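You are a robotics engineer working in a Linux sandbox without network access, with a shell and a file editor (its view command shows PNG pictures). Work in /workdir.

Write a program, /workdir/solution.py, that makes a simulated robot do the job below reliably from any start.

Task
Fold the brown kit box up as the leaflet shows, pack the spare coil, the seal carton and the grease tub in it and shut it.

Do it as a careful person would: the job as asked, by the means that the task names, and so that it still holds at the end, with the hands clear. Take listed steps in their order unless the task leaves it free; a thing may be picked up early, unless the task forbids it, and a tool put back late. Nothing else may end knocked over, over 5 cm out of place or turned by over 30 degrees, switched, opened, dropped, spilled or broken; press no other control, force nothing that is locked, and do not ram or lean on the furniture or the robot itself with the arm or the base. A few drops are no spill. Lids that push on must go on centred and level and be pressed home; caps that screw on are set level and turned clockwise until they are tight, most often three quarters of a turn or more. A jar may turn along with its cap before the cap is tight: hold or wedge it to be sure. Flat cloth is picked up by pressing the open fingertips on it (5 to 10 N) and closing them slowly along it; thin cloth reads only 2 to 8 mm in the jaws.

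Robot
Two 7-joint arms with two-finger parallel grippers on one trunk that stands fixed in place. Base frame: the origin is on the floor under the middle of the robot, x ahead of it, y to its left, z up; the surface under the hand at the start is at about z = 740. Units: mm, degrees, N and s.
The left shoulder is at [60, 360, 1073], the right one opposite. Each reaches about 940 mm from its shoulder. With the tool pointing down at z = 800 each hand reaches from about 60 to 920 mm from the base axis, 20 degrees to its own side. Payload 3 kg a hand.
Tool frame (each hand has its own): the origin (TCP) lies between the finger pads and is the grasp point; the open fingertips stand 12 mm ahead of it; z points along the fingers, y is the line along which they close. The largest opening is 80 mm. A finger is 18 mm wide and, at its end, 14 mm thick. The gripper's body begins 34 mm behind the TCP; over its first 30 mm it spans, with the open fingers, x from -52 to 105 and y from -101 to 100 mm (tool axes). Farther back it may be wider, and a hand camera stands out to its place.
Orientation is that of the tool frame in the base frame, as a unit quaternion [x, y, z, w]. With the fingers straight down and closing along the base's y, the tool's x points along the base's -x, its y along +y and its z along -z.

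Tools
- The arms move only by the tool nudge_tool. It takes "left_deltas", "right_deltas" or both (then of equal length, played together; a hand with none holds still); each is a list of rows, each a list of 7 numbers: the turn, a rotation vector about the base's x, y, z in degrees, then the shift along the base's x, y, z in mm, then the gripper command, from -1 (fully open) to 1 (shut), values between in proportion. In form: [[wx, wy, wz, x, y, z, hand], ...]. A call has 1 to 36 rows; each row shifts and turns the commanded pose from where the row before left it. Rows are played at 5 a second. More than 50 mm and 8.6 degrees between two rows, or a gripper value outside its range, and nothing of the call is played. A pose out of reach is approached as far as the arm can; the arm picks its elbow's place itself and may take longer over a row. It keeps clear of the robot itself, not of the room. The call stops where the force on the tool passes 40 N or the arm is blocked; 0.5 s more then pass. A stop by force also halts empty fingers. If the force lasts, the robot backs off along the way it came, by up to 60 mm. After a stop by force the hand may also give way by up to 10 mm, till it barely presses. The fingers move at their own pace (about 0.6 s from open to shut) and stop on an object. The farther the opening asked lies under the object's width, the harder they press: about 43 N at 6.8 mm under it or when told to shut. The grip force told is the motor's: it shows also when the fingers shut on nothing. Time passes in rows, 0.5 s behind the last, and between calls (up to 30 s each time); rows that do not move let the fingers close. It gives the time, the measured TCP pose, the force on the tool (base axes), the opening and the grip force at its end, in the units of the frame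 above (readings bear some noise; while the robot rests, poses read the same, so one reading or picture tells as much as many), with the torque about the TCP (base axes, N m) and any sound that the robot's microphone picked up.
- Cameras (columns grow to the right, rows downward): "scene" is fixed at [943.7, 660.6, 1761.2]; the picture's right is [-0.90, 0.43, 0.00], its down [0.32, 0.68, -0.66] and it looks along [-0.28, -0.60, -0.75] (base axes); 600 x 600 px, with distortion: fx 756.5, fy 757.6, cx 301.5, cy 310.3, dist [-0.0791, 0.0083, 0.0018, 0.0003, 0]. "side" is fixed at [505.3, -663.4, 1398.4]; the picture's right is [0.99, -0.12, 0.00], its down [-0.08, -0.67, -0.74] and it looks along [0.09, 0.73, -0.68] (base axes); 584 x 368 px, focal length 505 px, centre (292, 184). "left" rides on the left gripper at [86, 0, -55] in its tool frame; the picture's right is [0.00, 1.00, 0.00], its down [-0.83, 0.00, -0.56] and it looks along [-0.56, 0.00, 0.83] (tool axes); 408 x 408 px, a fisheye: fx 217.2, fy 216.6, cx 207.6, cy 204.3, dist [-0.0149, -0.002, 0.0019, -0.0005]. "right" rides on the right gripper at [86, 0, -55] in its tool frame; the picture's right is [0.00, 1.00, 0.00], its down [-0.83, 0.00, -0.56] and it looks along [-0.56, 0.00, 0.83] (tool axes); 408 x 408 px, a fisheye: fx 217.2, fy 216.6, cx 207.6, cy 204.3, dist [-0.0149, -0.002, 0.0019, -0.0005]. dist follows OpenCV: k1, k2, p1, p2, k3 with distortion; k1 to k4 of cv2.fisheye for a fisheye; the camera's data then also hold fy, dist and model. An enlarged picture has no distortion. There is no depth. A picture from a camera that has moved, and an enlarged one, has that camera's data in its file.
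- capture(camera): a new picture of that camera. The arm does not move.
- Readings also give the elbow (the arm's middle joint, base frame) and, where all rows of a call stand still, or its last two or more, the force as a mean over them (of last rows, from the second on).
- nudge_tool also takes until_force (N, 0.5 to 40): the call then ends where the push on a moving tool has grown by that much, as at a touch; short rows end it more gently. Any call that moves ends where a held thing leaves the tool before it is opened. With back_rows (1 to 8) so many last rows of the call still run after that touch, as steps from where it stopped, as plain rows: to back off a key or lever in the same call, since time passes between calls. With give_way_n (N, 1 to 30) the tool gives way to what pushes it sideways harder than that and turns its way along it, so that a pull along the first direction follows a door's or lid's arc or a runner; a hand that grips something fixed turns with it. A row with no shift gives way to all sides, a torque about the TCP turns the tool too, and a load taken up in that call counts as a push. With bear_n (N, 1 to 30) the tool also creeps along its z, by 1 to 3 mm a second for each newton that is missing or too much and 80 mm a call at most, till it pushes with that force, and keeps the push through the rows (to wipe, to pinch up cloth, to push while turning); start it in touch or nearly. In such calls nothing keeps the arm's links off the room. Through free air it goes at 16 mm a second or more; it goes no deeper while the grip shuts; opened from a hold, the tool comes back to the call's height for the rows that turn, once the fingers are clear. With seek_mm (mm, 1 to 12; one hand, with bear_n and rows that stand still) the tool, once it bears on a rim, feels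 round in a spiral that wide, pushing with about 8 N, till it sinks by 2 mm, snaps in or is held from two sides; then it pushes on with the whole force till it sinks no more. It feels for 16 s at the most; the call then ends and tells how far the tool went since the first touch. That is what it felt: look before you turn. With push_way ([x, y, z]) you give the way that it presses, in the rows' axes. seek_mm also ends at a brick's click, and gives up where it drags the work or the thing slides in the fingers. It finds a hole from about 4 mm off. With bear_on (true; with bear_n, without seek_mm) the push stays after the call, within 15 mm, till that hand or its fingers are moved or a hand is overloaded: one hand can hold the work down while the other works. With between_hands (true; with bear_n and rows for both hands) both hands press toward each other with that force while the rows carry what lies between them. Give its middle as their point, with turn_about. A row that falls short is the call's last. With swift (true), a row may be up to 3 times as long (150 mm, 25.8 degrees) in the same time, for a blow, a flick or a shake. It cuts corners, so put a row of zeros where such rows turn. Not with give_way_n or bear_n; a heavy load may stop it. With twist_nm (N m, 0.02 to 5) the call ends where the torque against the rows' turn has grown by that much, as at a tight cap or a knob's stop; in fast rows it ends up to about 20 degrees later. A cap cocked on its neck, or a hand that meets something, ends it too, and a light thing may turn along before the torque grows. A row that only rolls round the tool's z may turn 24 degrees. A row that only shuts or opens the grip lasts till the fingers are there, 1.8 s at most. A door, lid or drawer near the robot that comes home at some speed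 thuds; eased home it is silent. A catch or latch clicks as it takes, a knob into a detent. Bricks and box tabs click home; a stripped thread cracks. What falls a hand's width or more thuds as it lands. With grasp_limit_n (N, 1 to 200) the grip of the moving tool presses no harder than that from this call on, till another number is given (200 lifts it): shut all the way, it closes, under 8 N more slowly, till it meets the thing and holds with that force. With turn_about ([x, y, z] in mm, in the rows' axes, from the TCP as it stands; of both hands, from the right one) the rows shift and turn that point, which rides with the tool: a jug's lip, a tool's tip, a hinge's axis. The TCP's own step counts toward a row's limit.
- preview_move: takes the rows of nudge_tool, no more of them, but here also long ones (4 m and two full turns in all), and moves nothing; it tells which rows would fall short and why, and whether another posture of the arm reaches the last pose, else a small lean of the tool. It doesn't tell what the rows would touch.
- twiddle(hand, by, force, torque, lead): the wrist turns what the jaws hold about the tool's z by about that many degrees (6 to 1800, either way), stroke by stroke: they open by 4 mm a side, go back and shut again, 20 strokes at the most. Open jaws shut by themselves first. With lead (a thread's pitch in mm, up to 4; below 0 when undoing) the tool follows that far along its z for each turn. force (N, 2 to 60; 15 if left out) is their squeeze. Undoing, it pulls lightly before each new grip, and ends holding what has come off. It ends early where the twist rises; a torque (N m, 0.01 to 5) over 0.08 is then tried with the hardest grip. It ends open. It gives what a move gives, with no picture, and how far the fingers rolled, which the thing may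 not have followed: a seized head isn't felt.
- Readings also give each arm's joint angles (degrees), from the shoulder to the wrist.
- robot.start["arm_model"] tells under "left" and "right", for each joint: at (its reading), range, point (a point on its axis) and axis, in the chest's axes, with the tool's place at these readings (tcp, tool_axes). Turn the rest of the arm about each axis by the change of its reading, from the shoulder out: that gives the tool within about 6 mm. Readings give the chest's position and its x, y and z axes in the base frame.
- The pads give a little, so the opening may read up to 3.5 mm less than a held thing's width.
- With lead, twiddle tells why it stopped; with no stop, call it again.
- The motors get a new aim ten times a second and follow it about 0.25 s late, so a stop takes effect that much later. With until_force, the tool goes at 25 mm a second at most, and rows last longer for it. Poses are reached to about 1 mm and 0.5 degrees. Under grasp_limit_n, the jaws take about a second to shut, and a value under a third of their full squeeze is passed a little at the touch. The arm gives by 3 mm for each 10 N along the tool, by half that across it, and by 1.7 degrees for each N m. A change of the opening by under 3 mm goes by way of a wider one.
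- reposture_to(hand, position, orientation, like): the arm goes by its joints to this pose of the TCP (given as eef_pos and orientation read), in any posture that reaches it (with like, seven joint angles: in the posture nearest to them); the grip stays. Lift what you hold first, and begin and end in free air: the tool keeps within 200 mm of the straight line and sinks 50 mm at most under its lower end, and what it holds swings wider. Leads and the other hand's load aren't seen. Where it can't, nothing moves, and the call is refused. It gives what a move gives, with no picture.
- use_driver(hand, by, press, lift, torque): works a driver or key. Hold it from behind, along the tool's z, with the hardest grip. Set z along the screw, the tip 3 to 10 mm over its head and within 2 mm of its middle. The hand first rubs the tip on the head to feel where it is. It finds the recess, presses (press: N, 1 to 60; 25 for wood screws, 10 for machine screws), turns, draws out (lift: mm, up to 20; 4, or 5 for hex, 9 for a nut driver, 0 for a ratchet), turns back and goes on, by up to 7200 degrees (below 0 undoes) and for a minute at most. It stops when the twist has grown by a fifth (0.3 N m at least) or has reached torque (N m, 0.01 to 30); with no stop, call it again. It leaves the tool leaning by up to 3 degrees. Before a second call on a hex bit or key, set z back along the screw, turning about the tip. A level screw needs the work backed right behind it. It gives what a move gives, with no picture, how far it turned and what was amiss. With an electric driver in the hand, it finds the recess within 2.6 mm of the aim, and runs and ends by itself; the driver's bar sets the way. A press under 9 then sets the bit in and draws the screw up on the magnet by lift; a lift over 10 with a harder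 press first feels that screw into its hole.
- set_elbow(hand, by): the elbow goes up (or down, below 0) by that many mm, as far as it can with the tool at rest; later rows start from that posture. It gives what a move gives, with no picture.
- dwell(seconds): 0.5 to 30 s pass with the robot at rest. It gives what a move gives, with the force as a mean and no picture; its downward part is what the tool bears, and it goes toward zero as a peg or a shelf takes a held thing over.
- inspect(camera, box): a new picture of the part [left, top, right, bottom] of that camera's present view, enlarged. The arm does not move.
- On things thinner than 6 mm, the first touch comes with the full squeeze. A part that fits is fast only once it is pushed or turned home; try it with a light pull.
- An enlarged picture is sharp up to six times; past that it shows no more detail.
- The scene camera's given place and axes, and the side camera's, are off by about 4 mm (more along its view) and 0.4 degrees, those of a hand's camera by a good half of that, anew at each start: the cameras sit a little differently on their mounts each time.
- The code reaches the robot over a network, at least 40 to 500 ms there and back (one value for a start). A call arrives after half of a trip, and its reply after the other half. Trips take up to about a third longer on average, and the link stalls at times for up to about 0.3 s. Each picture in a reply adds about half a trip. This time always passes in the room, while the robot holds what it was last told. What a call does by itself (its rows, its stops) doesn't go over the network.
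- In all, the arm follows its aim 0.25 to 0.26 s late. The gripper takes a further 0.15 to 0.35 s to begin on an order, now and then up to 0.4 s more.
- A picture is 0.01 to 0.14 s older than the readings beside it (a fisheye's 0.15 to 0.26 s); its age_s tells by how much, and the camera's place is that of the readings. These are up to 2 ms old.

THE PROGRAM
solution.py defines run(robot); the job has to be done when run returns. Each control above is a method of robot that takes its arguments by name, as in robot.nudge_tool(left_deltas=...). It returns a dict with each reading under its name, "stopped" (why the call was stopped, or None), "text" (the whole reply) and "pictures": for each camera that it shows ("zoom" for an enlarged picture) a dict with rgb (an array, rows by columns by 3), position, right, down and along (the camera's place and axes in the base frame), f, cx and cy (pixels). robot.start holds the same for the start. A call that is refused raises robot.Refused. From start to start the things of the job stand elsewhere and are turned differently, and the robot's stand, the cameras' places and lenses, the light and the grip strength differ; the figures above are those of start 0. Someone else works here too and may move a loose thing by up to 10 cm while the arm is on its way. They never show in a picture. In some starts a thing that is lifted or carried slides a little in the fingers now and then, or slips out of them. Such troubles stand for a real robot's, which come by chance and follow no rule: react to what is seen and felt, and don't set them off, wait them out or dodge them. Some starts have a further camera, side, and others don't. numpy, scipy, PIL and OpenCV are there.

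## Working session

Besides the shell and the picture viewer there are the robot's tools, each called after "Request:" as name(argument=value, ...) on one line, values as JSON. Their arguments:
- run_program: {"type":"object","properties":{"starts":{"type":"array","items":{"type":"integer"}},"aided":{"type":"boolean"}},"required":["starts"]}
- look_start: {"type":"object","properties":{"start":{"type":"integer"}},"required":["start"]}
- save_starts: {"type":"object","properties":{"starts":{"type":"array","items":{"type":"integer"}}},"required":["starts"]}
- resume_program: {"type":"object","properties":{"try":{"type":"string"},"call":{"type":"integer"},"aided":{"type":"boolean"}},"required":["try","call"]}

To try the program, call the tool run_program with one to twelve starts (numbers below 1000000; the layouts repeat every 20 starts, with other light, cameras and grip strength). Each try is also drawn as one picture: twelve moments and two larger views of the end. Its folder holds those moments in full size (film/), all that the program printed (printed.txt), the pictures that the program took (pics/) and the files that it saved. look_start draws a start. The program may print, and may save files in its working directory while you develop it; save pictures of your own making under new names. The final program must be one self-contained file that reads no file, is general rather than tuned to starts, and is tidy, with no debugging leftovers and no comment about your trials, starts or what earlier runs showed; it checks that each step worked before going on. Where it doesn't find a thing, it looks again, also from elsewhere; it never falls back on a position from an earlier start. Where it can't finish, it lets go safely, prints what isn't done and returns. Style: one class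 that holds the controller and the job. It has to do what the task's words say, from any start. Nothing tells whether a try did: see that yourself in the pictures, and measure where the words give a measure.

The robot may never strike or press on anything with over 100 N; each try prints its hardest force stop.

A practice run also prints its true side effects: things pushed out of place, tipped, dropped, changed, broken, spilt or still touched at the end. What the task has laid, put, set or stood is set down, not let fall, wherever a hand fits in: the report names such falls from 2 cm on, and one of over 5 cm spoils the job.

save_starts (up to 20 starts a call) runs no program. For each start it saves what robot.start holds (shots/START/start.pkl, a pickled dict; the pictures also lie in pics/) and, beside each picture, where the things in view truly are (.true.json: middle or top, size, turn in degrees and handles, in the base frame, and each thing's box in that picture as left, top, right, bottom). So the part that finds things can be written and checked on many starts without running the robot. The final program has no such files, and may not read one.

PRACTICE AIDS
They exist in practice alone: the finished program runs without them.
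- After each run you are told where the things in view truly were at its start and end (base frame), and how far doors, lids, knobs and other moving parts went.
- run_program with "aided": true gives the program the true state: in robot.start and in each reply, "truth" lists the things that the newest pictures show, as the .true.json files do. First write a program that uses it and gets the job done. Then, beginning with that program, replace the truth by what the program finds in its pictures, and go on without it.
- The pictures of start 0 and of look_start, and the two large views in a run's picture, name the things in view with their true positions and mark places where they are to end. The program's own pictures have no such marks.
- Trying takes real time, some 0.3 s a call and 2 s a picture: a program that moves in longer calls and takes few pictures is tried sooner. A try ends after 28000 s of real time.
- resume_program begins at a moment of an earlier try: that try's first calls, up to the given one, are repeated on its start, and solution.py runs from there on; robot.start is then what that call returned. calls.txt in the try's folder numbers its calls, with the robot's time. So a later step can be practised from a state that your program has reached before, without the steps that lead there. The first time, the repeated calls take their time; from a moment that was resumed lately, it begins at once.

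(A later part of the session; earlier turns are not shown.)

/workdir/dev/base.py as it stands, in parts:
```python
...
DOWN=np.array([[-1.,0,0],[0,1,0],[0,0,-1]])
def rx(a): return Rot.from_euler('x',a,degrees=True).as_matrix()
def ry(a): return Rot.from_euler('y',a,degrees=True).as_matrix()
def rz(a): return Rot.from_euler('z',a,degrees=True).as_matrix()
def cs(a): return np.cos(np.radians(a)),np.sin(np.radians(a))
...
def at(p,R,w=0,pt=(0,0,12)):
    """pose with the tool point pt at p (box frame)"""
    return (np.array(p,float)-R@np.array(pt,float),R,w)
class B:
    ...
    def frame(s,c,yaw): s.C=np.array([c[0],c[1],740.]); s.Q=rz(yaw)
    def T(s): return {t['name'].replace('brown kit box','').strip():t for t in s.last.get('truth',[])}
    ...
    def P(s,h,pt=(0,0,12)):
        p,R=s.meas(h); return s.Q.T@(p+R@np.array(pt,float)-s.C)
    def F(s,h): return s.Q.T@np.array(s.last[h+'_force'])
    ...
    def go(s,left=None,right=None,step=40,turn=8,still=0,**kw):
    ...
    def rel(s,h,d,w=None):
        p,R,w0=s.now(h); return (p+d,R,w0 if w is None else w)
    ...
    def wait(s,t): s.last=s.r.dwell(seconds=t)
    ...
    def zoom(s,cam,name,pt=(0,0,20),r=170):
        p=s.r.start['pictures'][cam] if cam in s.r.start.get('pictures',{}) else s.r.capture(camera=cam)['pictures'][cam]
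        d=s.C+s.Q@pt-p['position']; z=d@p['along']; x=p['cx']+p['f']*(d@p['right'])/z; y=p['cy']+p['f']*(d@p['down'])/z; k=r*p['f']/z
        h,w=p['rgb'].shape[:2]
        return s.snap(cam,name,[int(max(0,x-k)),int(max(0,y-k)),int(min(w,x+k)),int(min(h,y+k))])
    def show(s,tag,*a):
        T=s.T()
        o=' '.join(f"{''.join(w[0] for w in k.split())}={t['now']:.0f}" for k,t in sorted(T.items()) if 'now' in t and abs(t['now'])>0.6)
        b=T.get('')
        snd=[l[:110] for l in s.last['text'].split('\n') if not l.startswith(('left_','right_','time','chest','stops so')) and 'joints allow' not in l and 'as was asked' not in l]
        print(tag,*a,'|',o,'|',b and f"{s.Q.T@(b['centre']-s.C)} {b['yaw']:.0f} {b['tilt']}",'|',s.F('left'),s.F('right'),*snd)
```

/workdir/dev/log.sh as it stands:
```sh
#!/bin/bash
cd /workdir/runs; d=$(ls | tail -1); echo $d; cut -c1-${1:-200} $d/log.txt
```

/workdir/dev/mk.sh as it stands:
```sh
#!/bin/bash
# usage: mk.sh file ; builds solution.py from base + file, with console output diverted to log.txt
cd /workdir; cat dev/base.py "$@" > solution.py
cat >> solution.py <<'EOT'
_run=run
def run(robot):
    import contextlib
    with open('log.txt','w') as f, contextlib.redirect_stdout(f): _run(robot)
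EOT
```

Request:
run_program(starts=[0], aided=true)

```text
start 0: the program ran to its end; ended at 121 s after 45 calls; force stops 1, the hardest at 40 N; side effects: none; picture: runs/011_start0/film.png
truly, at the start (base frame, mm): brown kit box middle [551.0, -33.0, 741.0], turned -101.0 degrees; spare coil middle [527.0, 181.0, 754.0], turned 120.0 degrees; brown kit box inside top [553.0, -34.0, 743.0], turned -101.0 degrees; seal carton middle [693.0, 196.0, 753.0], turned 73.0 degrees; grease tub middle [635.0, -268.0, 754.0], turned 151.0 degrees; brown kit box right side middle [530.0, -134.0, 741.0], turned to 0.0 degrees (shut 90.0, open 0.0); brown kit box right back ear middle [619.0, -152.0, 741.0], turned to 0.0 degrees (shut 90.0, open 0.0); brown kit box right front ear middle [440.0, -116.0, 741.0], turned to -0.0 degrees (shut 90.0, open 0.0); brown kit box right lid wing middle [708.0, -160.0, 741.0], turned to 0.0 degrees (shut 90.0, open 0.0); locating ring middle [538.0, 402.0, 745.0], turned 90.0 degrees; sprue bush middle [628.0, 407.0, 761.0], turned -90.0 degrees; brown kit box left front ear middle [481.0, 86.0, 741.0], turned to -0.0 degrees (shut 90.0, open 0.0); brown kit box back wall middle [640.0, -51.0, 741.0], turned to -0.0 degrees (shut 90.0, open 0.0); brown kit box left side middle [572.0, 68.0, 741.0], turned to 0.0 degrees (shut 90.0, open 0.0); spacer block middle [443.0, 457.0, 757.0], turned -90.0 degrees; lifting eye middle [688.0, 407.0, 773.0], turned -90.0 degrees
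truly, at the end (base frame, mm): brown kit box middle [553.0, -27.0, 742.0], turned -102.0 degrees; spare coil middle [527.0, 181.0, 754.0], turned 120.0 degrees; brown kit box inside top [555.0, -27.0, 743.0], turned -102.0 degrees; seal carton middle [693.0, 196.0, 753.0], turned 73.0 degrees; grease tub middle [635.0, -268.0, 754.0], turned 151.0 degrees; brown kit box left side middle [575.0, 74.0, 742.0], turned to 0.0 degrees (shut 90.0, open 0.0); brown kit box right side middle [531.0, -128.0, 742.0], turned to -0.0 degrees (shut 90.0, open 0.0); brown kit box left back ear middle [663.0, 54.0, 742.0], turned to -0.0 degrees (shut 90.0, open 0.0); brown kit box right back ear middle [619.0, -147.0, 742.0], turned to 0.0 degrees (shut 90.0, open 0.0); brown kit box left front ear middle [484.0, 93.0, 742.0], turned to 0.0 degrees (shut 90.0, open 0.0); brown kit box right front ear middle [440.0, -108.0, 742.0], turned to 0.0 degrees (shut 90.0, open 0.0); brown kit box back wall middle [642.0, -46.0, 742.0], turned to -0.0 degrees (shut 90.0, open 0.0); brown kit box front wall middle [464.0, -8.0, 742.0], turned to 0.0 degrees (shut 90.0, open 0.0); brown kit box wall top middle [440.0, -3.0, 742.0], turned to -0.0 degrees (shut 90.0, open 0.0); brown kit box inner wall middle [416.0, 3.0, 742.0], turned to -0.0 degrees (shut 90.0, open 0.0); brown kit box left lid wing middle [748.0, 26.0, 742.0], turned to 0.0 degrees (shut 90.0, open 0.0)
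truly, parts that move: brown kit box right side turns from 90 (shut) to 0 (open) degrees: 0 at the start, 0 to 0 on the way, -0 at the end; brown kit box right back ear turns from 90 (shut) to 0 (open) degrees: 0 at the start, 0 to 0 on the way, 0 at the end; brown kit box right front ear turns from 90 (shut) to 0 (open) degrees: -0 at the start, -0 to -0 on the way, 0 at the end; brown kit box right lid wing turns from 90 (shut) to 0 (open) degrees: 0 at the start, 0 to 0 on the way, -0 at the end; brown kit box left front ear turns from 90 (shut) to 0 (open) degrees: -0 at the start, -0 to -0 on the way, 0 at the end; brown kit box back wall turns from 90 (shut) to 0 (open) degrees: -0 at the start, -0 to -0 on the way, -0 at the end; brown kit box left side turns from 90 (shut) to 0 (open) degrees: 0 at the start, 0 to 0 on the way, 0 at the end; brown kit box left back ear turns from 90 (shut) to 0 (open) degrees: 0 at the start, 0 to 0 on the way, -0 at the end
```

```bash
/workdir/dev/log.sh
```

```text
011_start0
!! |  | [0. 0. 1.] -101 0 | [-0.   0.6 -0.1] [ 0.7  0.9 -1.1] stopped in row 4 (left hand): the force on the tool passed its limit at 40 N (the readings are from after the 
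hold [ 1.6 71.6 12.1] |  | [0. 0. 1.] -101 0 | [-0.9 -1.9  9.2] [ 0.1 -0.4  0.8]
table [  -0.2 -133.5    1.4] |  | [0. 0. 1.] -101 0 | [-1.2 -1.5  9.5] [ 0.3  0.1 -0.2]
edge [  -0.6 -124.8    1.1] |  | [0. 0. 1.] -101 0 | [-1.5 -1.7  9.8] [-2.3 -5.9  5.1]
arc 3 [  -0.6 -122.5    2.2] |  | [0.6 2.2 2. ] -102 0 | [-1.8 -2.2  9.8] [ 0.7 -0.1  0.9]
arc 6 [  -0.2 -122.6    4.7] |  | [0.6 2.2 2. ] -102 0 | [-0.9 -1.8  9.2] [ 0.5  0.1 -0.5]
arc 10 [  -0.2 -121.8    7. ] |  | [0.6 2.2 2. ] -102 0 | [-1.5 -1.5  8.1] [-0.6  0.6 -0.2]
arc 15 [   0.4 -122.4    9.4] |  | [0.6 2.2 2. ] -102 0 | [-1.5 -2.6  8.9] [ 0.2 -0.3  0.9]
arc 20 [  -0.4 -120.4   14. ] |  | [0.6 2.2 2. ] -102 0 | [-1.3 -1.7  9.6] [ 0.6 -0.4  0.3]
table [   0.2 -133.5    1.4] |  | [0.6 2.2 2. ] -102 0 | [-0.5 -1.9  9.6] [ 0.1 -0.1  2.7]
edge [  -1.8 -120.9    1.3] |  | [0.4 3.1 2. ] -102 0 | [-2.1 -0.8  8.3] [ 0.9 -4.3  3.9]
arc 3 [  -0.8 -120.8    1.2] |  | [-0.   5.1  2. ] -102 0 | [-1.4 -2.   9.9] [-1.1 -0.4  0.6]
arc 6 [   0.2 -120.1    3.2] |  | [-0.   5.1  2. ] -102 0 | [-1.4 -1.   8.5] [0.5 0.  0.5]
arc 10 [   0.  -120.4    7.6] |  | [-0.   5.1  2. ] -102 0 | [-1.3 -1.8  9.2] [-0.1  0.4 -1.1]
arc 15 [  -0.2 -120.4    9.8] |  | [-0.   5.1  2. ] -102 0 | [-1.9 -1.5  9.5] [ 1.3 -0.4  0.6]
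arc 20 [  -0.2 -119.4   13.3] |  | [-0.   5.1  2. ] -102 0 | [-1.2 -2.   9.8] [ 0.3  0.3 -0.5]
table [  -0.1 -133.1    1.3] |  | [-0.   5.1  2. ] -102 0 | [-0.6 -2.1  8.8] [ 1.3 -1.2  3. ]
edge [  -0.3 -120.7    1.3] |  | [-0.   5.1  2. ] -102 0 | [-1.3 -1.4  9.1] [-0.4 -2.9  3.6]
arc 3 [   0.3 -118.6    1.8] |  | [0.8 6.3 2. ] -102 0 | [-1.3 -1.2  9.8] [-1.1  0.4  0.2]
arc 6 [  -0.1 -118.9    4.4] |  | [0.8 6.3 2. ] -102 0 | [-0.8 -2.5  8.7] [-0.1 -0.2  0.2]
arc 10 [   0.1 -117.7    5.8] |  | [0.8 6.3 2. ] -102 0 | [-2. -2.  9.] [ 0.3 -0.4 -0.1]
arc 15 [  -0.2 -118.9   10.1] |  | [0.8 6.3 2. ] -102 0 | [-1.5 -1.8  8.8] [-0.4  0.2  1.1]
arc 20 [  -1.3 -116.3   12.9] |  | [0.8 6.3 2. ] -102 0 | [-1.3 -1.2  9.1] [ 0.2 -0.4 -0.6]
push [  -1.4 -104.8   21. ] |  | [0.8 6.3 2. ] -102 0 | [-1.1 -1.6  9. ] [0.4 0.7 0.1]
push [  1.  -94.7  25. ] |  | [0.8 6.3 2. ] -102 0 | [-1.3 -1.1  9.7] [0.1 0.1 0.2]
push [  0.4 -88.3  25.6] |  | [0.8 6.3 2. ] -102 0 | [-1.2 -1.4  8.5] [-0.   0.5  0.7]
push [ -0.8 -82.6  24.7] |  | [0.8 6.3 2. ] -102 0 | [-1.1 -2.4  8.2] [ 0.3 -0.4  0.6]
push [  -0.7 -130.5   25.6] |  | [0.8 6.3 2. ] -102 0 | [-1.9 -2.4  9.8] [-0.2  0.4 -1. ]
push [  1.  -78.4  25.7] |  | [0.8 6.3 2. ] -102 0 | [-2.5 -1.9  9.6] [ 0.4  0.2 -0.1]
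push [   0.3 -130.8   24.2] |  | [0.8 6.3 2. ] -102 0 | [-1.  -1.8  9.8] [-0.4 -0.2 -0.1]
push [ -1.  -70.4  24.8] |  | [0.8 6.3 2. ] -102 0 | [-2.3 -1.3  9.2] [-0.6  0.2  0.7]
push [   1.1 -129.1   25.4] |  | [0.8 6.3 2. ] -102 0 | [-2.4 -0.9  9.2] [-0.4  0.3 -0.3]
push [  0.4 -63.9  23.7] |  | [0.8 6.3 2. ] -102 0 | [-1.6  5.1 11. ] [ -1.5 -10.4   2.9]
push [  -1.2 -130.    26.3] |  | [0.8 6.3 2. ] -102 0 | [-1.2  3.3  8.7] [-0.4  0.6 -0.1]
wait |  | [0.8 6.3 2. ] -102 0 | [-1.6  2.8  7.9] [ 0.3 -0.6  0.8]
wait |  | [0.8 6.3 2. ] -102 0 | [-1.5  3.5  8.3] [-0.3  0.5 -0.4]
wait |  | [0.8 6.3 2. ] -102 0 | [-1.3  2.9  8.5] [-0.1  0.4  0.7]
```

```bash
cd /workdir; cat > dev/e.py <<'EOF'
def run(robot):
    b=B(robot); b.frame([551,-33],-11.4)
    RL=rx(-28)@rz(-90)@DOWN
    b.go(at((0,70,60),RL),at((0,-150,100),DOWN,80))
    b.go(at((0,70,12),RL),step=15)
    b.go(at((0,70,-5),RL),step=2,until_force=3)
    b.go(b.rel('left',[0,0,-8]),still=3); b.show('hold',b.P('left'))
    RR=rx(8)@DOWN; w=24; tip=(0,-w/2,12)
    RR=rx(0)@DOWN
    RR=rx(4)@DOWN; w=50; tip=(0,-w/2,12)
    A=lambda v,z: at((0,v,z),RR,w,tip)
    for pre in (2,4,6):
        b.go(right=A(-133,15));b.go(right=A(-133,5)); b.go(right=A(-133,0),step=3,still=3); b.show('table',b.P('right',tip))
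        b.go(right=A(-125+pre,0.),step=2,still=3); b.show('edge',b.P('right',tip))
        r=43.5-pre
        for a in (3,6,10,15,20):
            c,s_=cs(a)
            b.go(right=A(-81.5-r*c,0.+r*s_),step=3,still=3)
            b.show(f'arc {a}',b.P('right',tip))
        if b.T()['right side']['now']>8: break
    else: return
    for v,z in ((-105,22),(-95,25),(-88,25),(-83,25),(-130,25),(-78,25),(-130,25),(-70,25),(-130,25),(-60,25),(-130,25)):
        b.go(right=A(v,z),step=5,still=3); b.show('push',b.P('right',tip))
    for i in range(3): b.wait(10); b.show('wait')
EOF
dev/mk.sh dev/e.py
```

```text
(no output)
```

Request:
run_program(starts=[0], aided=true)

```text
start 0: the program ran to its end; ended at 54 s after 31 calls; force stops 0; side effects: kit box is still touched; kit box right side is still touched; picture: runs/012_start0/film.png
truly, at the start (base frame, mm): brown kit box middle [551.0, -33.0, 741.0], turned -101.0 degrees; spare coil middle [527.0, 181.0, 754.0], turned 120.0 degrees; brown kit box inside top [553.0, -34.0, 743.0], turned -101.0 degrees; seal carton middle [693.0, 196.0, 753.0], turned 73.0 degrees; grease tub middle [635.0, -268.0, 754.0], turned 151.0 degrees; brown kit box right side middle [530.0, -134.0, 741.0], turned to 0.0 degrees (shut 90.0, open 0.0); brown kit box right back ear middle [619.0, -152.0, 741.0], turned to 0.0 degrees (shut 90.0, open 0.0); brown kit box right front ear middle [440.0, -116.0, 741.0], turned to -0.0 degrees (shut 90.0, open 0.0); brown kit box right lid wing middle [708.0, -160.0, 741.0], turned to 0.0 degrees (shut 90.0, open 0.0); locating ring middle [538.0, 402.0, 745.0], turned 90.0 degrees; sprue bush middle [628.0, 407.0, 761.0], turned -90.0 degrees; brown kit box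 left front ear middle [481.0, 86.0, 741.0], turned to -0.0 degrees (shut 90.0, open 0.0); brown kit box back wall middle [640.0, -51.0, 741.0], turned to -0.0 degrees (shut 90.0, open 0.0); brown kit box left side middle [572.0, 68.0, 741.0], turned to 0.0 degrees (shut 90.0, open 0.0); spacer block middle [443.0, 457.0, 757.0], turned -90.0 degrees; lifting eye middle [688.0, 407.0, 773.0], turned -90.0 degrees
truly, at the end (base frame, mm): brown kit box middle [553.0, -31.0, 745.0], turned -102.0 degrees; spare coil middle [527.0, 181.0, 754.0], turned 120.0 degrees; brown kit box inside top [555.0, -31.0, 747.0], turned -102.0 degrees; seal carton middle [693.0, 196.0, 753.0], turned 73.0 degrees; grease tub middle [635.0, -268.0, 754.0], turned 151.0 degrees; brown kit box right side middle [532.0, -132.0, 751.0], turned to 0.9 degrees (shut 90.0, open 0.0); brown kit box left side middle [574.0, 70.0, 741.0], turned to 2.9 degrees (shut 90.0, open 0.0); brown kit box right front ear middle [441.0, -113.0, 751.0], turned to -0.1 degrees (shut 90.0, open 0.0); brown kit box right back ear middle [620.0, -150.0, 751.0], turned to -0.0 degrees (shut 90.0, open 0.0); brown kit box left back ear middle [662.0, 51.0, 741.0], turned to 0.1 degrees (shut 90.0, open 0.0); brown kit box left front ear middle [483.0, 89.0, 742.0], turned to 0.0 degrees (shut 90.0, open 0.0); brown kit box front wall middle [464.0, -12.0, 746.0], turned to 0.2 degrees (shut 90.0, open 0.0); brown kit box back wall middle [642.0, -50.0, 746.0], turned to 1.1 degrees (shut 90.0, open 0.0); brown kit box wall top middle [440.0, -7.0, 746.0], turned to -0.0 degrees (shut 90.0, open 0.0); brown kit box inner wall middle [416.0, -2.0, 746.0], turned to -0.0 degrees (shut 90.0, open 0.0); brown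 kit box left lid wing middle [747.0, 23.0, 743.0], turned to 0.1 degrees (shut 90.0, open 0.0)
truly, parts that move: brown kit box right side turns from 90 (shut) to 0 (open) degrees: 0 at the start, 0 to 1.1 on the way, 0.9 at the end; brown kit box right back ear turns from 90 (shut) to 0 (open) degrees: 0 at the start, 0 to 0 on the way, -0 at the end; brown kit box right front ear turns from 90 (shut) to 0 (open) degrees: -0 at the start, -0.1 to -0 on the way, -0.1 at the end; brown kit box right lid wing turns from 90 (shut) to 0 (open) degrees: 0 at the start, 0 to 0 on the way, -0 at the end; brown kit box left front ear turns from 90 (shut) to 0 (open) degrees: -0 at the start, -0 to -0 on the way, 0 at the end; brown kit box back wall turns from 90 (shut) to 0 (open) degrees: -0 at the start, -0 to 1.1 on the way, 1.1 at the end; brown kit box left side turns from 90 (shut) to 0 (open) degrees: 0 at the start, 0 to 3.1 on the way, 2.9 at the end; brown kit box left back ear turns from 90 (shut) to 0 (open) degrees: 0 at the start, 0 to 0.1 on the way, 0.1 at the end
```

```bash
/workdir/dev/log.sh
```

```text
012_start0
hold [ 0.1 71.   6.8] |  | [ 1.2 -0.8  1. ] -102 0 | [-3.7 -0.3 17.3] [-0.3  0.3 -0.4]
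table [   0.  -133.     1.1] |  | [ 1.2 -0.8  1. ] -102 0 | [-2.6  0.2 18.1] [-0.6  0.9  2.9]
edge [  -1.1 -124.5    1.1] |  | [ 1.2 -0.8  1. ] -102 0 | [-2.9 -0.5 18.1] [-0.6 -3.4  2.6]
arc 3 [  -1.1 -124.3    2.4] |  | [ 1.2 -0.8  2. ] -102 0 | [-3.6  0.4 18.1] [ 0.7 -4.6  0.3]
arc 6 [  -1.2 -124.     3.6] |  | [1.  0.2 2. ] -102 1 | [-3.   1.  17.7] [ 1.6 -4.7 -0.2]
arc 10 [  -1.3 -123.9    7.3] | ls=2 rs=1 | [1.  0.2 4. ] -102 1 | [-2.   0.8 18.2] [ 0.3 -5.2 -0.4]
arc 15 [  -0.3 -123.2    9.2] | bw=1 ls=2 rs=1 | [1.  0.2 4. ] -101 2 | [-2.4  1.3 16.5] [ 0.3 -4.8 -0.9]
arc 20 [  -1.2 -120.    13.9] | ls=1 rs=1 | [1.  0.2 1. ] -101 0 | [-2.9  0.5 16.1] [ 0.1 -0.2  0.6]
table [   0.7 -132.6    1.3] | ls=1 rs=1 | [2.  0.4 1. ] -101 0 | [-1.5  0.6 17.7] [-0.3 -0.1  3.5]
edge [  -0.3 -123.3    1.3] | ls=1 rs=1 | [2.  0.4 1. ] -102 0 | [-2.1  1.5 17.8] [ 0.  -8.7  3.6]
arc 3 [  -0.3 -123.3    1.2] | ls=1 rs=1 | [2.  0.4 1. ] -102 0 | [-2.   0.9 17.9] [-0.6 -7.7  2.9]
arc 6 [  -0.3 -122.9    2.3] | ls=1 rs=1 | [2.  0.4 2. ] -102 0 | [-2.   2.2 17.3] [-0.  -7.4 -0.2]
arc 10 [   0.2 -122.7    5. ] | ls=1 rs=1 | [1.8 1.4 3. ] -101 1 | [-1.1  2.4 17.4] [-1.5 -8.7 -1.3]
arc 15 [  -0.1 -122.     9. ] | bw=1 ls=2 rs=1 | [1.8 1.4 5. ] -102 2 | [-1.9  2.4 18.8] [-0.9 -7.6 -0.1]
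arc 20 [  -0.3 -121.6   11.9] | bw=1 ls=3 rs=1 | [1.8 1.4 6. ] -102 3 | [-1.9  3.4 17.9] [-0.5 -8.2  0. ]
table [   0.5 -132.3    1.3] | ls=1 rs=1 | [1.8 1.4 1. ] -102 0 | [-1.7  3.2 16.7] [-0.1 -0.1  3.4]
edge [  -0.7 -122.2    1.2] | ls=1 rs=1 | [1.8 1.4 1. ] -102 0 | [-1.7  3.1 17. ] [ 0.3 -8.2  3.4]
arc 3 [  -0.6 -122.     1.4] | ls=1 rs=1 | [1.8 1.4 2. ] -102 0 | [-2.4  3.4 17.2] [ 0.2 -7.8 -0.3]
arc 6 [  -0.7 -122.1    3.3] | ls=1 rs=1 | [1.8 1.4 2. ] -102 1 | [-1.7  3.4 17.2] [ 0.3 -7.4 -0.5]
arc 10 [  -0.8 -121.5    5.3] | ls=1 rs=1 | [1.8 1.4 3. ] -102 1 | [-2.   3.7 17.6] [ 0.3 -9.3 -0.4]
arc 15 [  -1.  -121.1    8.7] | bw=1 ls=2 rs=1 | [1.6 2.4 4. ] -102 2 | [-0.7  4.6 17.6] [ 0.1 -8.7 -0.6]
arc 20 [  -1.2 -121.    11.1] | bw=1 ls=3 rs=1 | [1.6 2.4 5. ] -102 3 | [-1.9  4.9 17.7] [ 0.6 -9.1  0.1]
```

```bash
cd /workdir; cat > dev/e.py <<'EOF'
def run(robot):
    b=B(robot); b.frame([551,-33],-11.4)
    RL=ry(20)@DOWN@rz(180)
    b.go(at((50,100,150),rz(-90)@DOWN),at((-35,-150,100),DOWN,80))
    b.go(at((50,10,60),RL))
    b.go(at((50,10,12),RL),step=15)
    b.go(at((50,10,-5),RL),step=2,until_force=3)
    b.go(b.rel('left',[0,0,-7]),still=3); b.show('hold',b.P('left'))
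    RR=rx(4)@DOWN; w=50; tip=(0,-w/2,12)
    A=lambda v,z: at((-35,v,z),RR,w,tip)
    for pre in (3,):
        b.go(right=A(-133,15));b.go(right=A(-133,5)); b.go(right=A(-133,0),step=3,still=3); b.show('table',b.P('right',tip))
        b.go(right=A(-125+pre,0.),step=2,still=3); b.show('edge',b.P('right',tip))
        r=43.5-pre
        for a in (5,10,15,20,30,40):
            c,s_=cs(a)
            b.go(right=A(-81.5-r*c,0.+r*s_),step=3,still=6)
            b.show(f'arc {a}',b.P('right',tip))
    if b.T()['right side']['now']<8: return
    for v,z in ((-105,25),(-95,25),(-130,15),(-95,15),(-88,25),(-83,25),(-130,25),(-78,25),(-130,25),(-70,25),(-130,25),(-60,25),(-130,25)):
        b.go(right=A(v,z),step=5,still=6); b.show('push',b.P('right',tip))
    for i in range(3): b.wait(10); b.show('wait')
    b.zoom('scene','s')
EOF
dev/mk.sh dev/e.py
```

```text
(no output)
```

Request:
run_program(starts=[0], aided=true)

```text
start 0: the program ran to its end; ended at 34 s after 15 calls; force stops 0; side effects: kit box is still touched; picture: runs/013_start0/film.png
truly, at the start (base frame, mm): brown kit box middle [551.0, -33.0, 741.0], turned -101.0 degrees; spare coil middle [527.0, 181.0, 754.0], turned 120.0 degrees; brown kit box inside top [553.0, -34.0, 743.0], turned -101.0 degrees; seal carton middle [693.0, 196.0, 753.0], turned 73.0 degrees; grease tub middle [635.0, -268.0, 754.0], turned 151.0 degrees; brown kit box right side middle [530.0, -134.0, 741.0], turned to 0.0 degrees (shut 90.0, open 0.0); brown kit box right back ear middle [619.0, -152.0, 741.0], turned to 0.0 degrees (shut 90.0, open 0.0); brown kit box right front ear middle [440.0, -116.0, 741.0], turned to -0.0 degrees (shut 90.0, open 0.0); brown kit box right lid wing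 middle [708.0, -160.0, 741.0], turned to 0.0 degrees (shut 90.0, open 0.0); locating ring middle [538.0, 402.0, 745.0], turned 90.0 degrees; sprue bush middle [628.0, 407.0, 761.0], turned -90.0 degrees; brown kit box left front ear middle [481.0, 86.0, 741.0], turned to -0.0 degrees (shut 90.0, open 0.0); brown kit box back wall middle [640.0, -51.0, 741.0], turned to -0.0 degrees (shut 90.0, open 0.0); brown kit box left side middle [572.0, 68.0, 741.0], turned to 0.0 degrees (shut 90.0, open 0.0); spacer block middle [443.0, 457.0, 757.0], turned -90.0 degrees; lifting eye middle [688.0, 407.0, 773.0], turned -90.0 degrees
truly, at the end (base frame, mm): brown kit box middle [554.0, -33.0, 741.0], turned -102.0 degrees; spare coil middle [527.0, 181.0, 754.0], turned 120.0 degrees; brown kit box inside top [555.0, -34.0, 743.0], turned -102.0 degrees; seal carton middle [693.0, 196.0, 753.0], turned 73.0 degrees; grease tub middle [635.0, -268.0, 754.0], turned 151.0 degrees; brown kit box back wall middle [642.0, -53.0, 741.0], turned to 0.1 degrees (shut 90.0, open 0.0); brown kit box right side middle [531.0, -134.0, 742.0], turned to 1.4 degrees (shut 90.0, open 0.0); brown kit box right front ear middle [441.0, -114.0, 742.0], turned to -0.0 degrees (shut 90.0, open 0.0); brown kit box left back ear middle [664.0, 48.0, 742.0], turned to 0.1 degrees (shut 90.0, open 0.0); brown kit box left side middle [576.0, 67.0, 742.0], turned to 0.1 degrees (shut 90.0, open 0.0); brown kit box front wall middle [465.0, -14.0, 742.0], turned to -0.0 degrees (shut 90.0, open 0.0); brown kit box right back ear middle [620.0, -153.0, 742.0], turned to 0.1 degrees (shut 90.0, open 0.0); brown kit box lid middle [726.0, -71.0, 742.0], turned to -0.1 degrees (shut 90.0, open 0.0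); brown kit box wall top middle [441.0, -8.0, 742.0], turned to -0.0 degrees (shut 90.0, open 0.0); brown kit box inner wall middle [417.0, -3.0, 742.0], turned to -0.0 degrees (shut 90.0, open 0.0); brown kit box left lid wing middle [748.0, 19.0, 742.0], turned to -0.0 degrees (shut 90.0, open 0.0)
truly, parts that move: brown kit box right side turns from 90 (shut) to 0 (open) degrees: 0 at the start, 0 to 1.7 on the way, 1.4 at the end; brown kit box right back ear turns from 90 (shut) to 0 (open) degrees: 0 at the start, 0 to 0.1 on the way, 0.1 at the end; brown kit box right front ear turns from 90 (shut) to 0 (open) degrees: -0 at the start, -0 to -0 on the way, -0 at the end; brown kit box right lid wing turns from 90 (shut) to 0 (open) degrees: 0 at the start, 0 to 0 on the way, -0 at the end; brown kit box left front ear turns from 90 (shut) to 0 (open) degrees: -0 at the start, -0 to -0 on the way, -0 at the end; brown kit box back wall turns from 90 (shut) to 0 (open) degrees: -0 at the start, -0 to 0.1 on the way, 0.1 at the end; brown kit box left side turns from 90 (shut) to 0 (open) degrees: 0 at the start, 0 to 0.1 on the way, 0.1 at the end; brown kit box left back ear turns from 90 (shut) to 0 (open) degrees: 0 at the start, 0 to 0.1 on the way, 0.1 at the end
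```

```bash
/workdir/dev/log.sh
```

```text
013_start0
hold [51.4 10.   6. ] |  | [ 2.2 -0.6  1. ] -102 0 | [-3.5  1.3 12.1] [ 0.1 -0.6 -0.3]
table [ -34.1 -133.1    1.3] |  | [ 2.4 -1.6  1. ] -102 0 | [-1.9  0.9 11.5] [-0.8  0.9  2.9]
edge [ -34.1 -124.5    1.4] |  | [ 2.2 -0.6  1. ] -102 0 | [-1.1  0.9 10.5] [ 0.5 -6.6  3. ]
arc 5 [ -34.5 -123.2    3.1] | rs=2 | [2.9 0.6 1. ] -102 0 | [-0.   2.  12.4] [-0.1 -2.7 -1.1]
arc 10 [ -35.1 -121.3    6.7] | rs=1 | [2.9 0.6 1. ] -102 0 | [ 0.2  2.  11.1] [-0.7 -0.5  1. ]
arc 15 [ -34.1 -121.    10.2] | rs=1 | [2.9 0.6 1. ] -102 0 | [-0.2  3.4 12.1] [ 0.6 -0.4  0.2]
arc 20 [ -35.3 -119.6   14.2] | rs=1 | [2.9 0.6 1. ] -102 0 | [-0.7  1.4 11.3] [-0.7 -0.6  0. ]
arc 30 [ -35.2 -116.3   21. ] | rs=1 | [2.9 0.6 1. ] -102 0 | [-0.4  3.1 11.8] [ 0.4 -0.  -1.2]
arc 40 [ -34.5 -113.2   26.3] | rs=1 | [2.9 0.6 1. ] -102 0 | [-1.3  2.9 12.3] [ 0.4 -0.5  0.5]
```

```bash
cd /workdir; sed -i "s/b.rel('left',\[0,0,-7\])/b.rel('left',[0,0,-11])/; s/for pre in (3,)/for pre in (6,)/" dev/e.py; dev/mk.sh dev/e.py
```

```text
(no output)
```

Request:
run_program(starts=[0], aided=true)

```text
start 0: the program ran to its end; ended at 34 s after 15 calls; force stops 0; side effects: kit box is still touched; picture: runs/014_start0/film.png
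truly, at the start (base frame, mm): brown kit box middle [551.0, -33.0, 741.0], turned -101.0 degrees; spare coil middle [527.0, 181.0, 754.0], turned 120.0 degrees; brown kit box inside top [553.0, -34.0, 743.0], turned -101.0 degrees; seal carton middle [693.0, 196.0, 753.0], turned 73.0 degrees; grease tub middle [635.0, -268.0, 754.0], turned 151.0 degrees; brown kit box right side middle [530.0, -134.0, 741.0], turned to 0.0 degrees (shut 90.0, open 0.0); brown kit box right back ear middle [619.0, -152.0, 741.0], turned to 0.0 degrees (shut 90.0, open 0.0); brown kit box right front ear middle [440.0, -116.0, 741.0], turned to -0.0 degrees (shut 90.0, open 0.0); brown kit box right lid wing middle [708.0, -160.0, 741.0], turned to 0.0 degrees (shut 90.0, open 0.0); locating ring middle [538.0, 402.0, 745.0], turned 90.0 degrees; sprue bush middle [628.0, 407.0, 761.0], turned -90.0 degrees; brown kit box left front ear middle [481.0, 86.0, 741.0], turned to -0.0 degrees (shut 90.0, open 0.0); brown kit box back wall middle [640.0, -51.0, 741.0], turned to -0.0 degrees (shut 90.0, open 0.0); brown kit box left side middle [572.0, 68.0, 741.0], turned to 0.0 degrees (shut 90.0, open 0.0); spacer block middle [443.0, 457.0, 757.0], turned -90.0 degrees; lifting eye middle [688.0, 407.0, 773.0], turned -90.0 degrees
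truly, at the end (base frame, mm): brown kit box middle [555.0, -33.0, 741.0], turned -103.0 degrees; spare coil middle [527.0, 181.0, 754.0], turned 120.0 degrees; brown kit box inside top [557.0, -33.0, 743.0], turned -103.0 degrees; seal carton middle [693.0, 196.0, 753.0], turned 73.0 degrees; grease tub middle [635.0, -268.0, 754.0], turned 151.0 degrees; brown kit box back wall middle [644.0, -53.0, 741.0], turned to 0.2 degrees (shut 90.0, open 0.0); brown kit box right side middle [532.0, -133.0, 742.0], turned to 1.0 degrees (shut 90.0, open 0.0); brown kit box right front ear middle [442.0, -112.0, 742.0], turned to -0.0 degrees (shut 90.0, open 0.0); brown kit box left back ear middle [666.0, 47.0, 742.0], turned to 0.1 degrees (shut 90.0, open 0.0); brown kit box left side middle [579.0, 68.0, 742.0], turned to 0.1 degrees (shut 90.0, open 0.0); brown kit box front wall middle [467.0, -12.0, 742.0], turned to -0.0 degrees (shut 90.0, open 0.0); brown kit box right back ear middle [620.0, -153.0, 742.0], turned to 0.1 degrees (shut 90.0, open 0.0); brown kit box lid middle [727.0, -72.0, 742.0], turned to -0.2 degrees (shut 90.0, open 0.0); brown kit box wall top middle [443.0, -7.0, 742.0], turned to -0.0 degrees (shut 90.0, open 0.0); brown kit box inner wall middle [419.0, -1.0, 742.0], turned to -0.0 degrees (shut 90.0, open 0.0); brown kit box left lid wing middle [751.0, 18.0, 742.0], turned to -0.0 degrees (shut 90.0, open 0.0)
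truly, parts that move: brown kit box right side turns from 90 (shut) to 0 (open) degrees: 0 at the start, 0 to 3.9 on the way, 1 at the end; brown kit box right back ear turns from 90 (shut) to 0 (open) degrees: 0 at the start, 0 to 0.1 on the way, 0.1 at the end; brown kit box right front ear turns from 90 (shut) to 0 (open) degrees: -0 at the start, -0 to -0 on the way, -0 at the end; brown kit box right lid wing turns from 90 (shut) to 0 (open) degrees: 0 at the start, 0 to 0 on the way, -0 at the end; brown kit box left front ear turns from 90 (shut) to 0 (open) degrees: -0 at the start, -0 to -0 on the way, -0 at the end; brown kit box back wall turns from 90 (shut) to 0 (open) degrees: -0 at the start, -0 to 0.2 on the way, 0.2 at the end; brown kit box left side turns from 90 (shut) to 0 (open) degrees: 0 at the start, 0 to 0.1 on the way, 0.1 at the end; brown kit box left back ear turns from 90 (shut) to 0 (open) degrees: 0 at the start, 0 to 0.1 on the way, 0.1 at the end
```

```bash
/workdir/dev/log.sh
```

```text
014_start0
hold [51.9  9.7  5.8] |  | [ 2.4 -1.6  1. ] -102 0 | [-6.3  2.9 20.4] [ 0.1 -0.6 -0.3]
table [ -34.1 -133.     1.1] |  | [ 2.4 -1.6  1. ] -102 0 | [-4.3  2.1 19.5] [-0.5  0.2  3.6]
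edge [ -34.8 -123.9    1.1] |  | [ 3.3 -1.4  1. ] -102 0 | [-1.2  2.2 17.9] [ -1.1 -11.    7. ]
arc 5 [ -36.1 -121.9    1.2] |  | [3.9 0.8 1. ] -103 0 | [ 1.   3.9 18.5] [-1.  -7.3  0.8]
arc 10 [ -36.4 -121.4    4.2] | rs=4 | [3.9 0.8 1. ] -103 0 | [-0.9  4.4 18.2] [-0.3 -5.8 -0.6]
arc 15 [ -34.3 -118.7    8.6] | rs=1 | [3.9 0.8 1. ] -103 0 | [ 0.4  4.1 18.3] [ 0.3 -0.4 -0.6]
arc 20 [ -35.5 -117.2   12.5] | rs=1 | [3.9 0.8 1. ] -103 0 | [ 0.2  2.6 18.1] [ 0.1 -0.7  0.1]
arc 30 [ -35.3 -113.8   18.7] | rs=1 | [3.9 0.8 1. ] -103 0 | [ 0.   3.5 17.9] [0.5 0.6 0.2]
arc 40 [ -35.4 -110.6   24.6] | rs=1 | [3.9 0.8 1. ] -103 0 | [-0.6  2.1 18.7] [-0.1 -0.2 -1.1]
```

```bash
cd /workdir; cat > dev/e.py <<'EOF'
def run(robot):
    b=B(robot); b.frame([551,-33],-11.4)
    RL=rx(-20)@rz(-90)@DOWN; RR=rz(90)@DOWN
    b.go(at((0,100,150),RL),at((0,-150,100),RR))
    b.go(at((0,15,12),RL),step=15)
    b.go(at((0,15,-5),RL),step=2,until_force=3)
    b.go(b.rel('left',[0,0,-11]),still=3); b.show('hold',b.P('left'))
    w=0; tip=(-9,0,12)
    A=lambda v,z: at((0,v,z),RR,w,tip)
    for pre in (5,):
        b.go(right=A(-133,15));b.go(right=A(-133,5)); b.go(right=A(-133,-1),step=3,still=3); b.show('table',b.P('right',tip))
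        b.go(right=A(-125+pre,-1),step=2,still=3); b.show('edge',b.P('right',tip))
        r=43.5-pre
        for aa in ((5,10,15,20),(25,30,35,40)):
            b.go(right=[A(-81.5-r*cs(a)[0],0.+r*cs(a)[1]) for a in aa],step=5,still=6)
            b.show(f'arc {aa}',b.P('right',tip))
    if b.T()['right side']['now']<8: return
    for v,z in ((-105,25),(-95,25),(-130,15),(-95,15),(-88,25),(-83,25),(-130,25),(-78,25),(-130,25),(-70,25),(-130,25),(-60,25),(-130,25)):
        b.go(right=A(v,z),step=5,still=6); b.show('push',b.P('right',tip))
    for i in range(3): b.wait(10); b.show('wait')
    b.zoom('scene','s')
EOF
dev/mk.sh dev/e.py
```

```text
(no output)
```

Request:
run_program(starts=[0], aided=true)

```text
start 0: the program ran to its end; ended at 22 s after 10 calls; force stops 1, the hardest at 40 N; side effects: kit box is still touched; picture: runs/015_start0/film.png
truly, at the start (base frame, mm): brown kit box middle [551.0, -33.0, 741.0], turned -101.0 degrees; spare coil middle [527.0, 181.0, 754.0], turned 120.0 degrees; brown kit box inside top [553.0, -34.0, 743.0], turned -101.0 degrees; seal carton middle [693.0, 196.0, 753.0], turned 73.0 degrees; grease tub middle [635.0, -268.0, 754.0], turned 151.0 degrees; brown kit box right side middle [530.0, -134.0, 741.0], turned to 0.0 degrees (shut 90.0, open 0.0); brown kit box right back ear middle [619.0, -152.0, 741.0], turned to 0.0 degrees (shut 90.0, open 0.0); brown kit box right front ear middle [440.0, -116.0, 741.0], turned to -0.0 degrees (shut 90.0, open 0.0); brown kit box right lid wing middle [708.0, -160.0, 741.0], turned to 0.0 degrees (shut 90.0, open 0.0); locating ring middle [538.0, 402.0, 745.0], turned 90.0 degrees; sprue bush middle [628.0, 407.0, 761.0], turned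 -90.0 degrees; brown kit box left front ear middle [481.0, 86.0, 741.0], turned to -0.0 degrees (shut 90.0, open 0.0); brown kit box back wall middle [640.0, -51.0, 741.0], turned to -0.0 degrees (shut 90.0, open 0.0); brown kit box left side middle [572.0, 68.0, 741.0], turned to 0.0 degrees (shut 90.0, open 0.0); spacer block middle [443.0, 457.0, 757.0], turned -90.0 degrees; lifting eye middle [688.0, 407.0, 773.0], turned -90.0 degrees
truly, at the end (base frame, mm): brown kit box middle [554.0, -30.0, 741.0], turned -101.0 degrees; spare coil middle [527.0, 181.0, 754.0], turned 120.0 degrees; brown kit box inside top [556.0, -31.0, 743.0], turned -101.0 degrees; seal carton middle [693.0, 196.0, 753.0], turned 73.0 degrees; grease tub middle [635.0, -268.0, 754.0], turned 151.0 degrees; brown kit box right side middle [534.0, -131.0, 742.0], turned to 0.6 degrees (shut 90.0, open 0.0); brown kit box left side middle [575.0, 71.0, 742.0], turned to 0.1 degrees (shut 90.0, open 0.0); brown kit box front wall middle [465.0, -12.0, 742.0], turned to 0.0 degrees (shut 90.0, open 0.0); brown kit box back wall middle [643.0, -48.0, 741.0], turned to 0.0 degrees (shut 90.0, open 0.0); brown kit box right front ear middle [443.0, -113.0, 742.0], turned to 0.0 degrees (shut 90.0, open 0.0); brown kit box right back ear middle [622.0, -149.0, 742.0], turned to 0.0 degrees (shut 90.0, open 0.0); brown kit box wall top middle [441.0, -7.0, 742.0], turned to 0.0 degrees (shut 90.0, open 0.0); brown kit box left back ear middle [663.0, 53.0, 742.0], turned to 0.1 degrees (shut 90.0, open 0.0); brown kit box left front ear middle [484.0, 89.0, 742.0], turned to 0.0 degrees (shut 90.0, open 0.0); brown kit box inner wall middle [417.0, -2.0, 742.0], turned to -0.0 degrees (shut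 90.0, open 0.0); brown kit box lid middle [727.0, -65.0, 741.0], turned to -0.0 degrees (shut 90.0, open 0.0)
truly, parts that move: brown kit box right side turns from 90 (shut) to 0 (open) degrees: 0 at the start, 0 to 0.6 on the way, 0.6 at the end; brown kit box right back ear turns from 90 (shut) to 0 (open) degrees: 0 at the start, 0 to 0 on the way, 0 at the end; brown kit box right front ear turns from 90 (shut) to 0 (open) degrees: -0 at the start, -0 to -0 on the way, 0 at the end; brown kit box right lid wing turns from 90 (shut) to 0 (open) degrees: 0 at the start, 0 to 0 on the way, 0 at the end; brown kit box left front ear turns from 90 (shut) to 0 (open) degrees: -0 at the start, -0 to -0 on the way, 0 at the end; brown kit box back wall turns from 90 (shut) to 0 (open) degrees: -0 at the start, -0 to 0.1 on the way, 0 at the end; brown kit box left side turns from 90 (shut) to 0 (open) degrees: 0 at the start, 0 to 0.1 on the way, 0.1 at the end; brown kit box left back ear turns from 90 (shut) to 0 (open) degrees: 0 at the start, 0 to 0.1 on the way, 0.1 at the end
```

```bash
/workdir/dev/log.sh
```

```text
015_start0
hold [ 1.  15.2  5.8] |  | [ 1.2 -0.8  1. ] -101 0 | [-7.8  1.5 22.9] [ 0.5  1.3 -0.2]
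table [  -0.6 -132.3    0.2] |  | [ 2.2 -0.6  1. ] -102 0 | [-6.6  1.5 22.5] [-1.7 -0.1  3.3]
!! |  | [ 2.2 -0.6  1. ] -102 0 | [-1.7  1.   6.7] [ 0.1 -0.8 -0.2] stopped in row 6 (right hand): the force on the tool passed its limit at 40 N (the readings are from after the
edge [   0.4 -127.9    0.5] |  | [ 2.2 -0.6  1. ] -102 0 | [-1.7  1.   6.7] [ 0.1 -0.8 -0.2] stopped in row 6 (right hand): the force on the tool passed its limit at 40 N (the readings are from after 
arc (5, 10, 15, 20) [  -0.4 -118.1   13.3] |  | [2.3 3.5 1. ] -102 0 | [-0.1  0.8  3.4] [-0.8  0.1  0.3]
arc (25, 30, 35, 40) [  -0.1 -111.3   24.2] |  | [2.3 3.5 1. ] -101 0 | [-0.1  0.6  1.7] [ 0.1 -0.5  0.6]
```

```bash
cd /workdir; sed -i 's/snd=\[l\[:110\]/snd=[l[:400]/' dev/base.py; cat > dev/e.py <<'EOF'
def run(robot):
    b=B(robot); b.frame([551,-33],-11.4)
    RL=rx(-20)@rz(-90)@DOWN; RR=rz(90)@DOWN
    b.go(at((0,100,150),RL),at((0,-150,100),RR))
    b.go(at((0,15,12),RL),step=15)
    b.go(at((0,15,-5),RL),step=2,until_force=3)
    b.go(b.rel('left',[0,0,-9]),step=1.5,still=3); b.show('hold',b.P('left'))
    w=0; tip=(-9,0,12)
    A=lambda v,z: at((0,v,z),RR,w,tip)
    for pre in (3,):
        b.go(right=A(-130,15));b.go(right=A(-130,5)); b.go(right=A(-130,-0.5),step=1,still=3); b.show('table',b.P('right',tip))
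        for k in range(12):
            b.go(right=b.rel('right',[0,1,0]),step=.5,still=3); b.show('edge',b.P('right',tip))
            if b.F('right')[1]<-9: break
        p=b.P('right',tip)
        r=-81.5-p[1]-2
        for aa in ((5,10,15,20),(25,30,35,40)):
            b.go(right=[A(-81.5-r*cs(a)[0],0.+r*cs(a)[1]) for a in aa],step=5,still=6)
            b.show(f'arc {aa}',b.P('right',tip))
    if b.T()['right side']['now']<8: return
    for v,z in ((-105,25),(-95,25),(-130,15),(-95,15),(-88,25),(-83,25),(-130,25),(-78,25),(-130,25),(-70,25),(-130,25),(-60,25),(-130,25)):
        b.go(right=A(v,z),step=5,still=6); b.show('push',b.P('right',tip))
    for i in range(3): b.wait(10); b.show('wait')
    b.zoom('scene','s')
EOF
dev/mk.sh dev/e.py
```

```text
(no output)
```

Request:
run_program(starts=[0], aided=true)

```text
start 0: the program ran to its end; ended at 36 s after 17 calls; force stops 0; side effects: kit box is still touched; picture: runs/016_start0/film.png
truly, at the start (base frame, mm): brown kit box middle [551.0, -33.0, 741.0], turned -101.0 degrees; spare coil middle [527.0, 181.0, 754.0], turned 120.0 degrees; brown kit box inside top [553.0, -34.0, 743.0], turned -101.0 degrees; seal carton middle [693.0, 196.0, 753.0], turned 73.0 degrees; grease tub middle [635.0, -268.0, 754.0], turned 151.0 degrees; brown kit box right side middle [530.0, -134.0, 741.0], turned to 0.0 degrees (shut 90.0, open 0.0); brown kit box right back ear middle [619.0, -152.0, 741.0], turned to 0.0 degrees (shut 90.0, open 0.0); brown kit box right front ear middle [440.0, -116.0, 741.0], turned to -0.0 degrees (shut 90.0, open 0.0); brown kit box right lid wing middle [708.0, -160.0, 741.0], turned to 0.0 degrees (shut 90.0, open 0.0); locating ring middle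 [538.0, 402.0, 745.0], turned 90.0 degrees; sprue bush middle [628.0, 407.0, 761.0], turned -90.0 degrees; brown kit box left front ear middle [481.0, 86.0, 741.0], turned to -0.0 degrees (shut 90.0, open 0.0); brown kit box back wall middle [640.0, -51.0, 741.0], turned to -0.0 degrees (shut 90.0, open 0.0); brown kit box left side middle [572.0, 68.0, 741.0], turned to 0.0 degrees (shut 90.0, open 0.0); spacer block middle [443.0, 457.0, 757.0], turned -90.0 degrees; lifting eye middle [688.0, 407.0, 773.0], turned -90.0 degrees
truly, at the end (base frame, mm): brown kit box middle [553.0, -34.0, 741.0], turned -101.0 degrees; spare coil middle [527.0, 181.0, 754.0], turned 120.0 degrees; brown kit box inside top [555.0, -35.0, 743.0], turned -101.0 degrees; seal carton middle [693.0, 196.0, 753.0], turned 73.0 degrees; grease tub middle [635.0, -268.0, 754.0], turned 151.0 degrees; brown kit box right side middle [533.0, -135.0, 741.0], turned to 0.0 degrees (shut 90.0, open 0.0); brown kit box left side middle [574.0, 67.0, 741.0], turned to 0.1 degrees (shut 90.0, open 0.0); brown kit box front wall middle [464.0, -16.0, 741.0], turned to 0.0 degrees (shut 90.0, open 0.0); brown kit box back wall middle [642.0, -52.0, 741.0], turned to 0.1 degrees (shut 90.0, open 0.0); brown kit box right front ear middle [442.0, -117.0, 742.0], turned to 0.0 degrees (shut 90.0, open 0.0); brown kit box right back ear middle [621.0, -153.0, 742.0], turned to 0.0 degrees (shut 90.0, open 0.0); brown kit box wall top middle [440.0, -11.0, 742.0], turned to -0.0 degrees (shut 90.0, open 0.0); brown kit box left front ear middle [483.0, 85.0, 742.0], turned to 0.0 degrees (shut 90.0, open 0.0); brown kit box left back ear middle [662.0, 49.0, 742.0], turned to 0.1 degrees (shut 90.0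, open 0.0); brown kit box inner wall middle [416.0, -6.0, 742.0], turned to -0.0 degrees (shut 90.0, open 0.0); brown kit box lid middle [726.0, -69.0, 742.0], turned to -0.0 degrees (shut 90.0, open 0.0)
truly, parts that move: brown kit box right side turns from 90 (shut) to 0 (open) degrees: 0 at the start, 0 to 0 on the way, 0 at the end; brown kit box right back ear turns from 90 (shut) to 0 (open) degrees: 0 at the start, 0 to 0 on the way, 0 at the end; brown kit box right front ear turns from 90 (shut) to 0 (open) degrees: -0 at the start, -0 to -0 on the way, 0 at the end; brown kit box right lid wing turns from 90 (shut) to 0 (open) degrees: 0 at the start, 0 to 0 on the way, 0 at the end; brown kit box left front ear turns from 90 (shut) to 0 (open) degrees: -0 at the start, -0 to -0 on the way, 0 at the end; brown kit box back wall turns from 90 (shut) to 0 (open) degrees: -0 at the start, -0 to 0.1 on the way, 0.1 at the end; brown kit box left side turns from 90 (shut) to 0 (open) degrees: 0 at the start, 0 to 0.1 on the way, 0.1 at the end; brown kit box left back ear turns from 90 (shut) to 0 (open) degrees: 0 at the start, 0 to 0.1 on the way, 0.1 at the end
```

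```bash
/workdir/dev/log.sh 500
```

```text
016_start0
hold [-0.2 15.3  5.9] |  | [ 1.2 -0.8  1. ] -101 0 | [-6.2  2.4 17.1] [ 0.4 -0.3  0.2]
table [  -0.  -130.3    0.2] |  | [ 2.2 -0.6  1. ] -101 0 | [-4.6  2.3 16.8] [ 0.9 -0.7  1.9]
edge [  -0.1 -130.2    0.2] |  | [ 2.2 -0.6  1. ] -101 0 | [-3.3  1.3 16.6] [-0.1 -2.8  3.5]
edge [  -0.6 -127.5    0.2] |  | [ 2.4 -1.6  1. ] -101 0 | [-4.9  1.8 15.8] [ 0.4 -1.5  3.2]
edge [  -1.1 -126.9    0.5] |  | [ 2.4 -1.6  1. ] -101 0 | [-4.9  2.2 16.8] [-1.9 -1.3  3.6]
edge [  -0.5 -126.     0.4] |  | [ 2.4 -1.6  1. ] -101 0 | [-3.3  1.3 16.5] [ 0.3 -1.9  5.1]
edge [  -0.5 -125.9    0.4] |  | [ 2.4 -1.6  1. ] -101 0 | [-3.5  3.  16.4] [-2.6 -3.3  6.5]
edge [  -0.4 -125.4    0.4] |  | [ 2.4 -1.6  1. ] -102 0 | [-3.2  2.6 16.3] [-2.4 -4.8  7.4]
edge [  -0.4 -125.5    0.4] |  | [ 2.4 -1.6  1. ] -102 0 | [-3.4  1.9 15.9] [ 0.3 -7.9  3. ]
edge [  -0.6 -125.2    0.6] |  | [ 2.4 -1.6  1. ] -102 0 | [-2.9  2.2 16.6] [-1.  -9.6  7.5]
arc (5, 10, 15, 20) [  -1.3 -120.7   14.2] |  | [ 2.2 -0.6  1. ] -101 0 | [-3.8  2.2 17.5] [ 0.  -0.5  0.4]
arc (25, 30, 35, 40) [  -0.1 -114.2   26.1] |  | [ 2.2 -0.6  1. ] -101 0 | [-3.2  2.7 16.1] [0.4 0.5 0. ]
```

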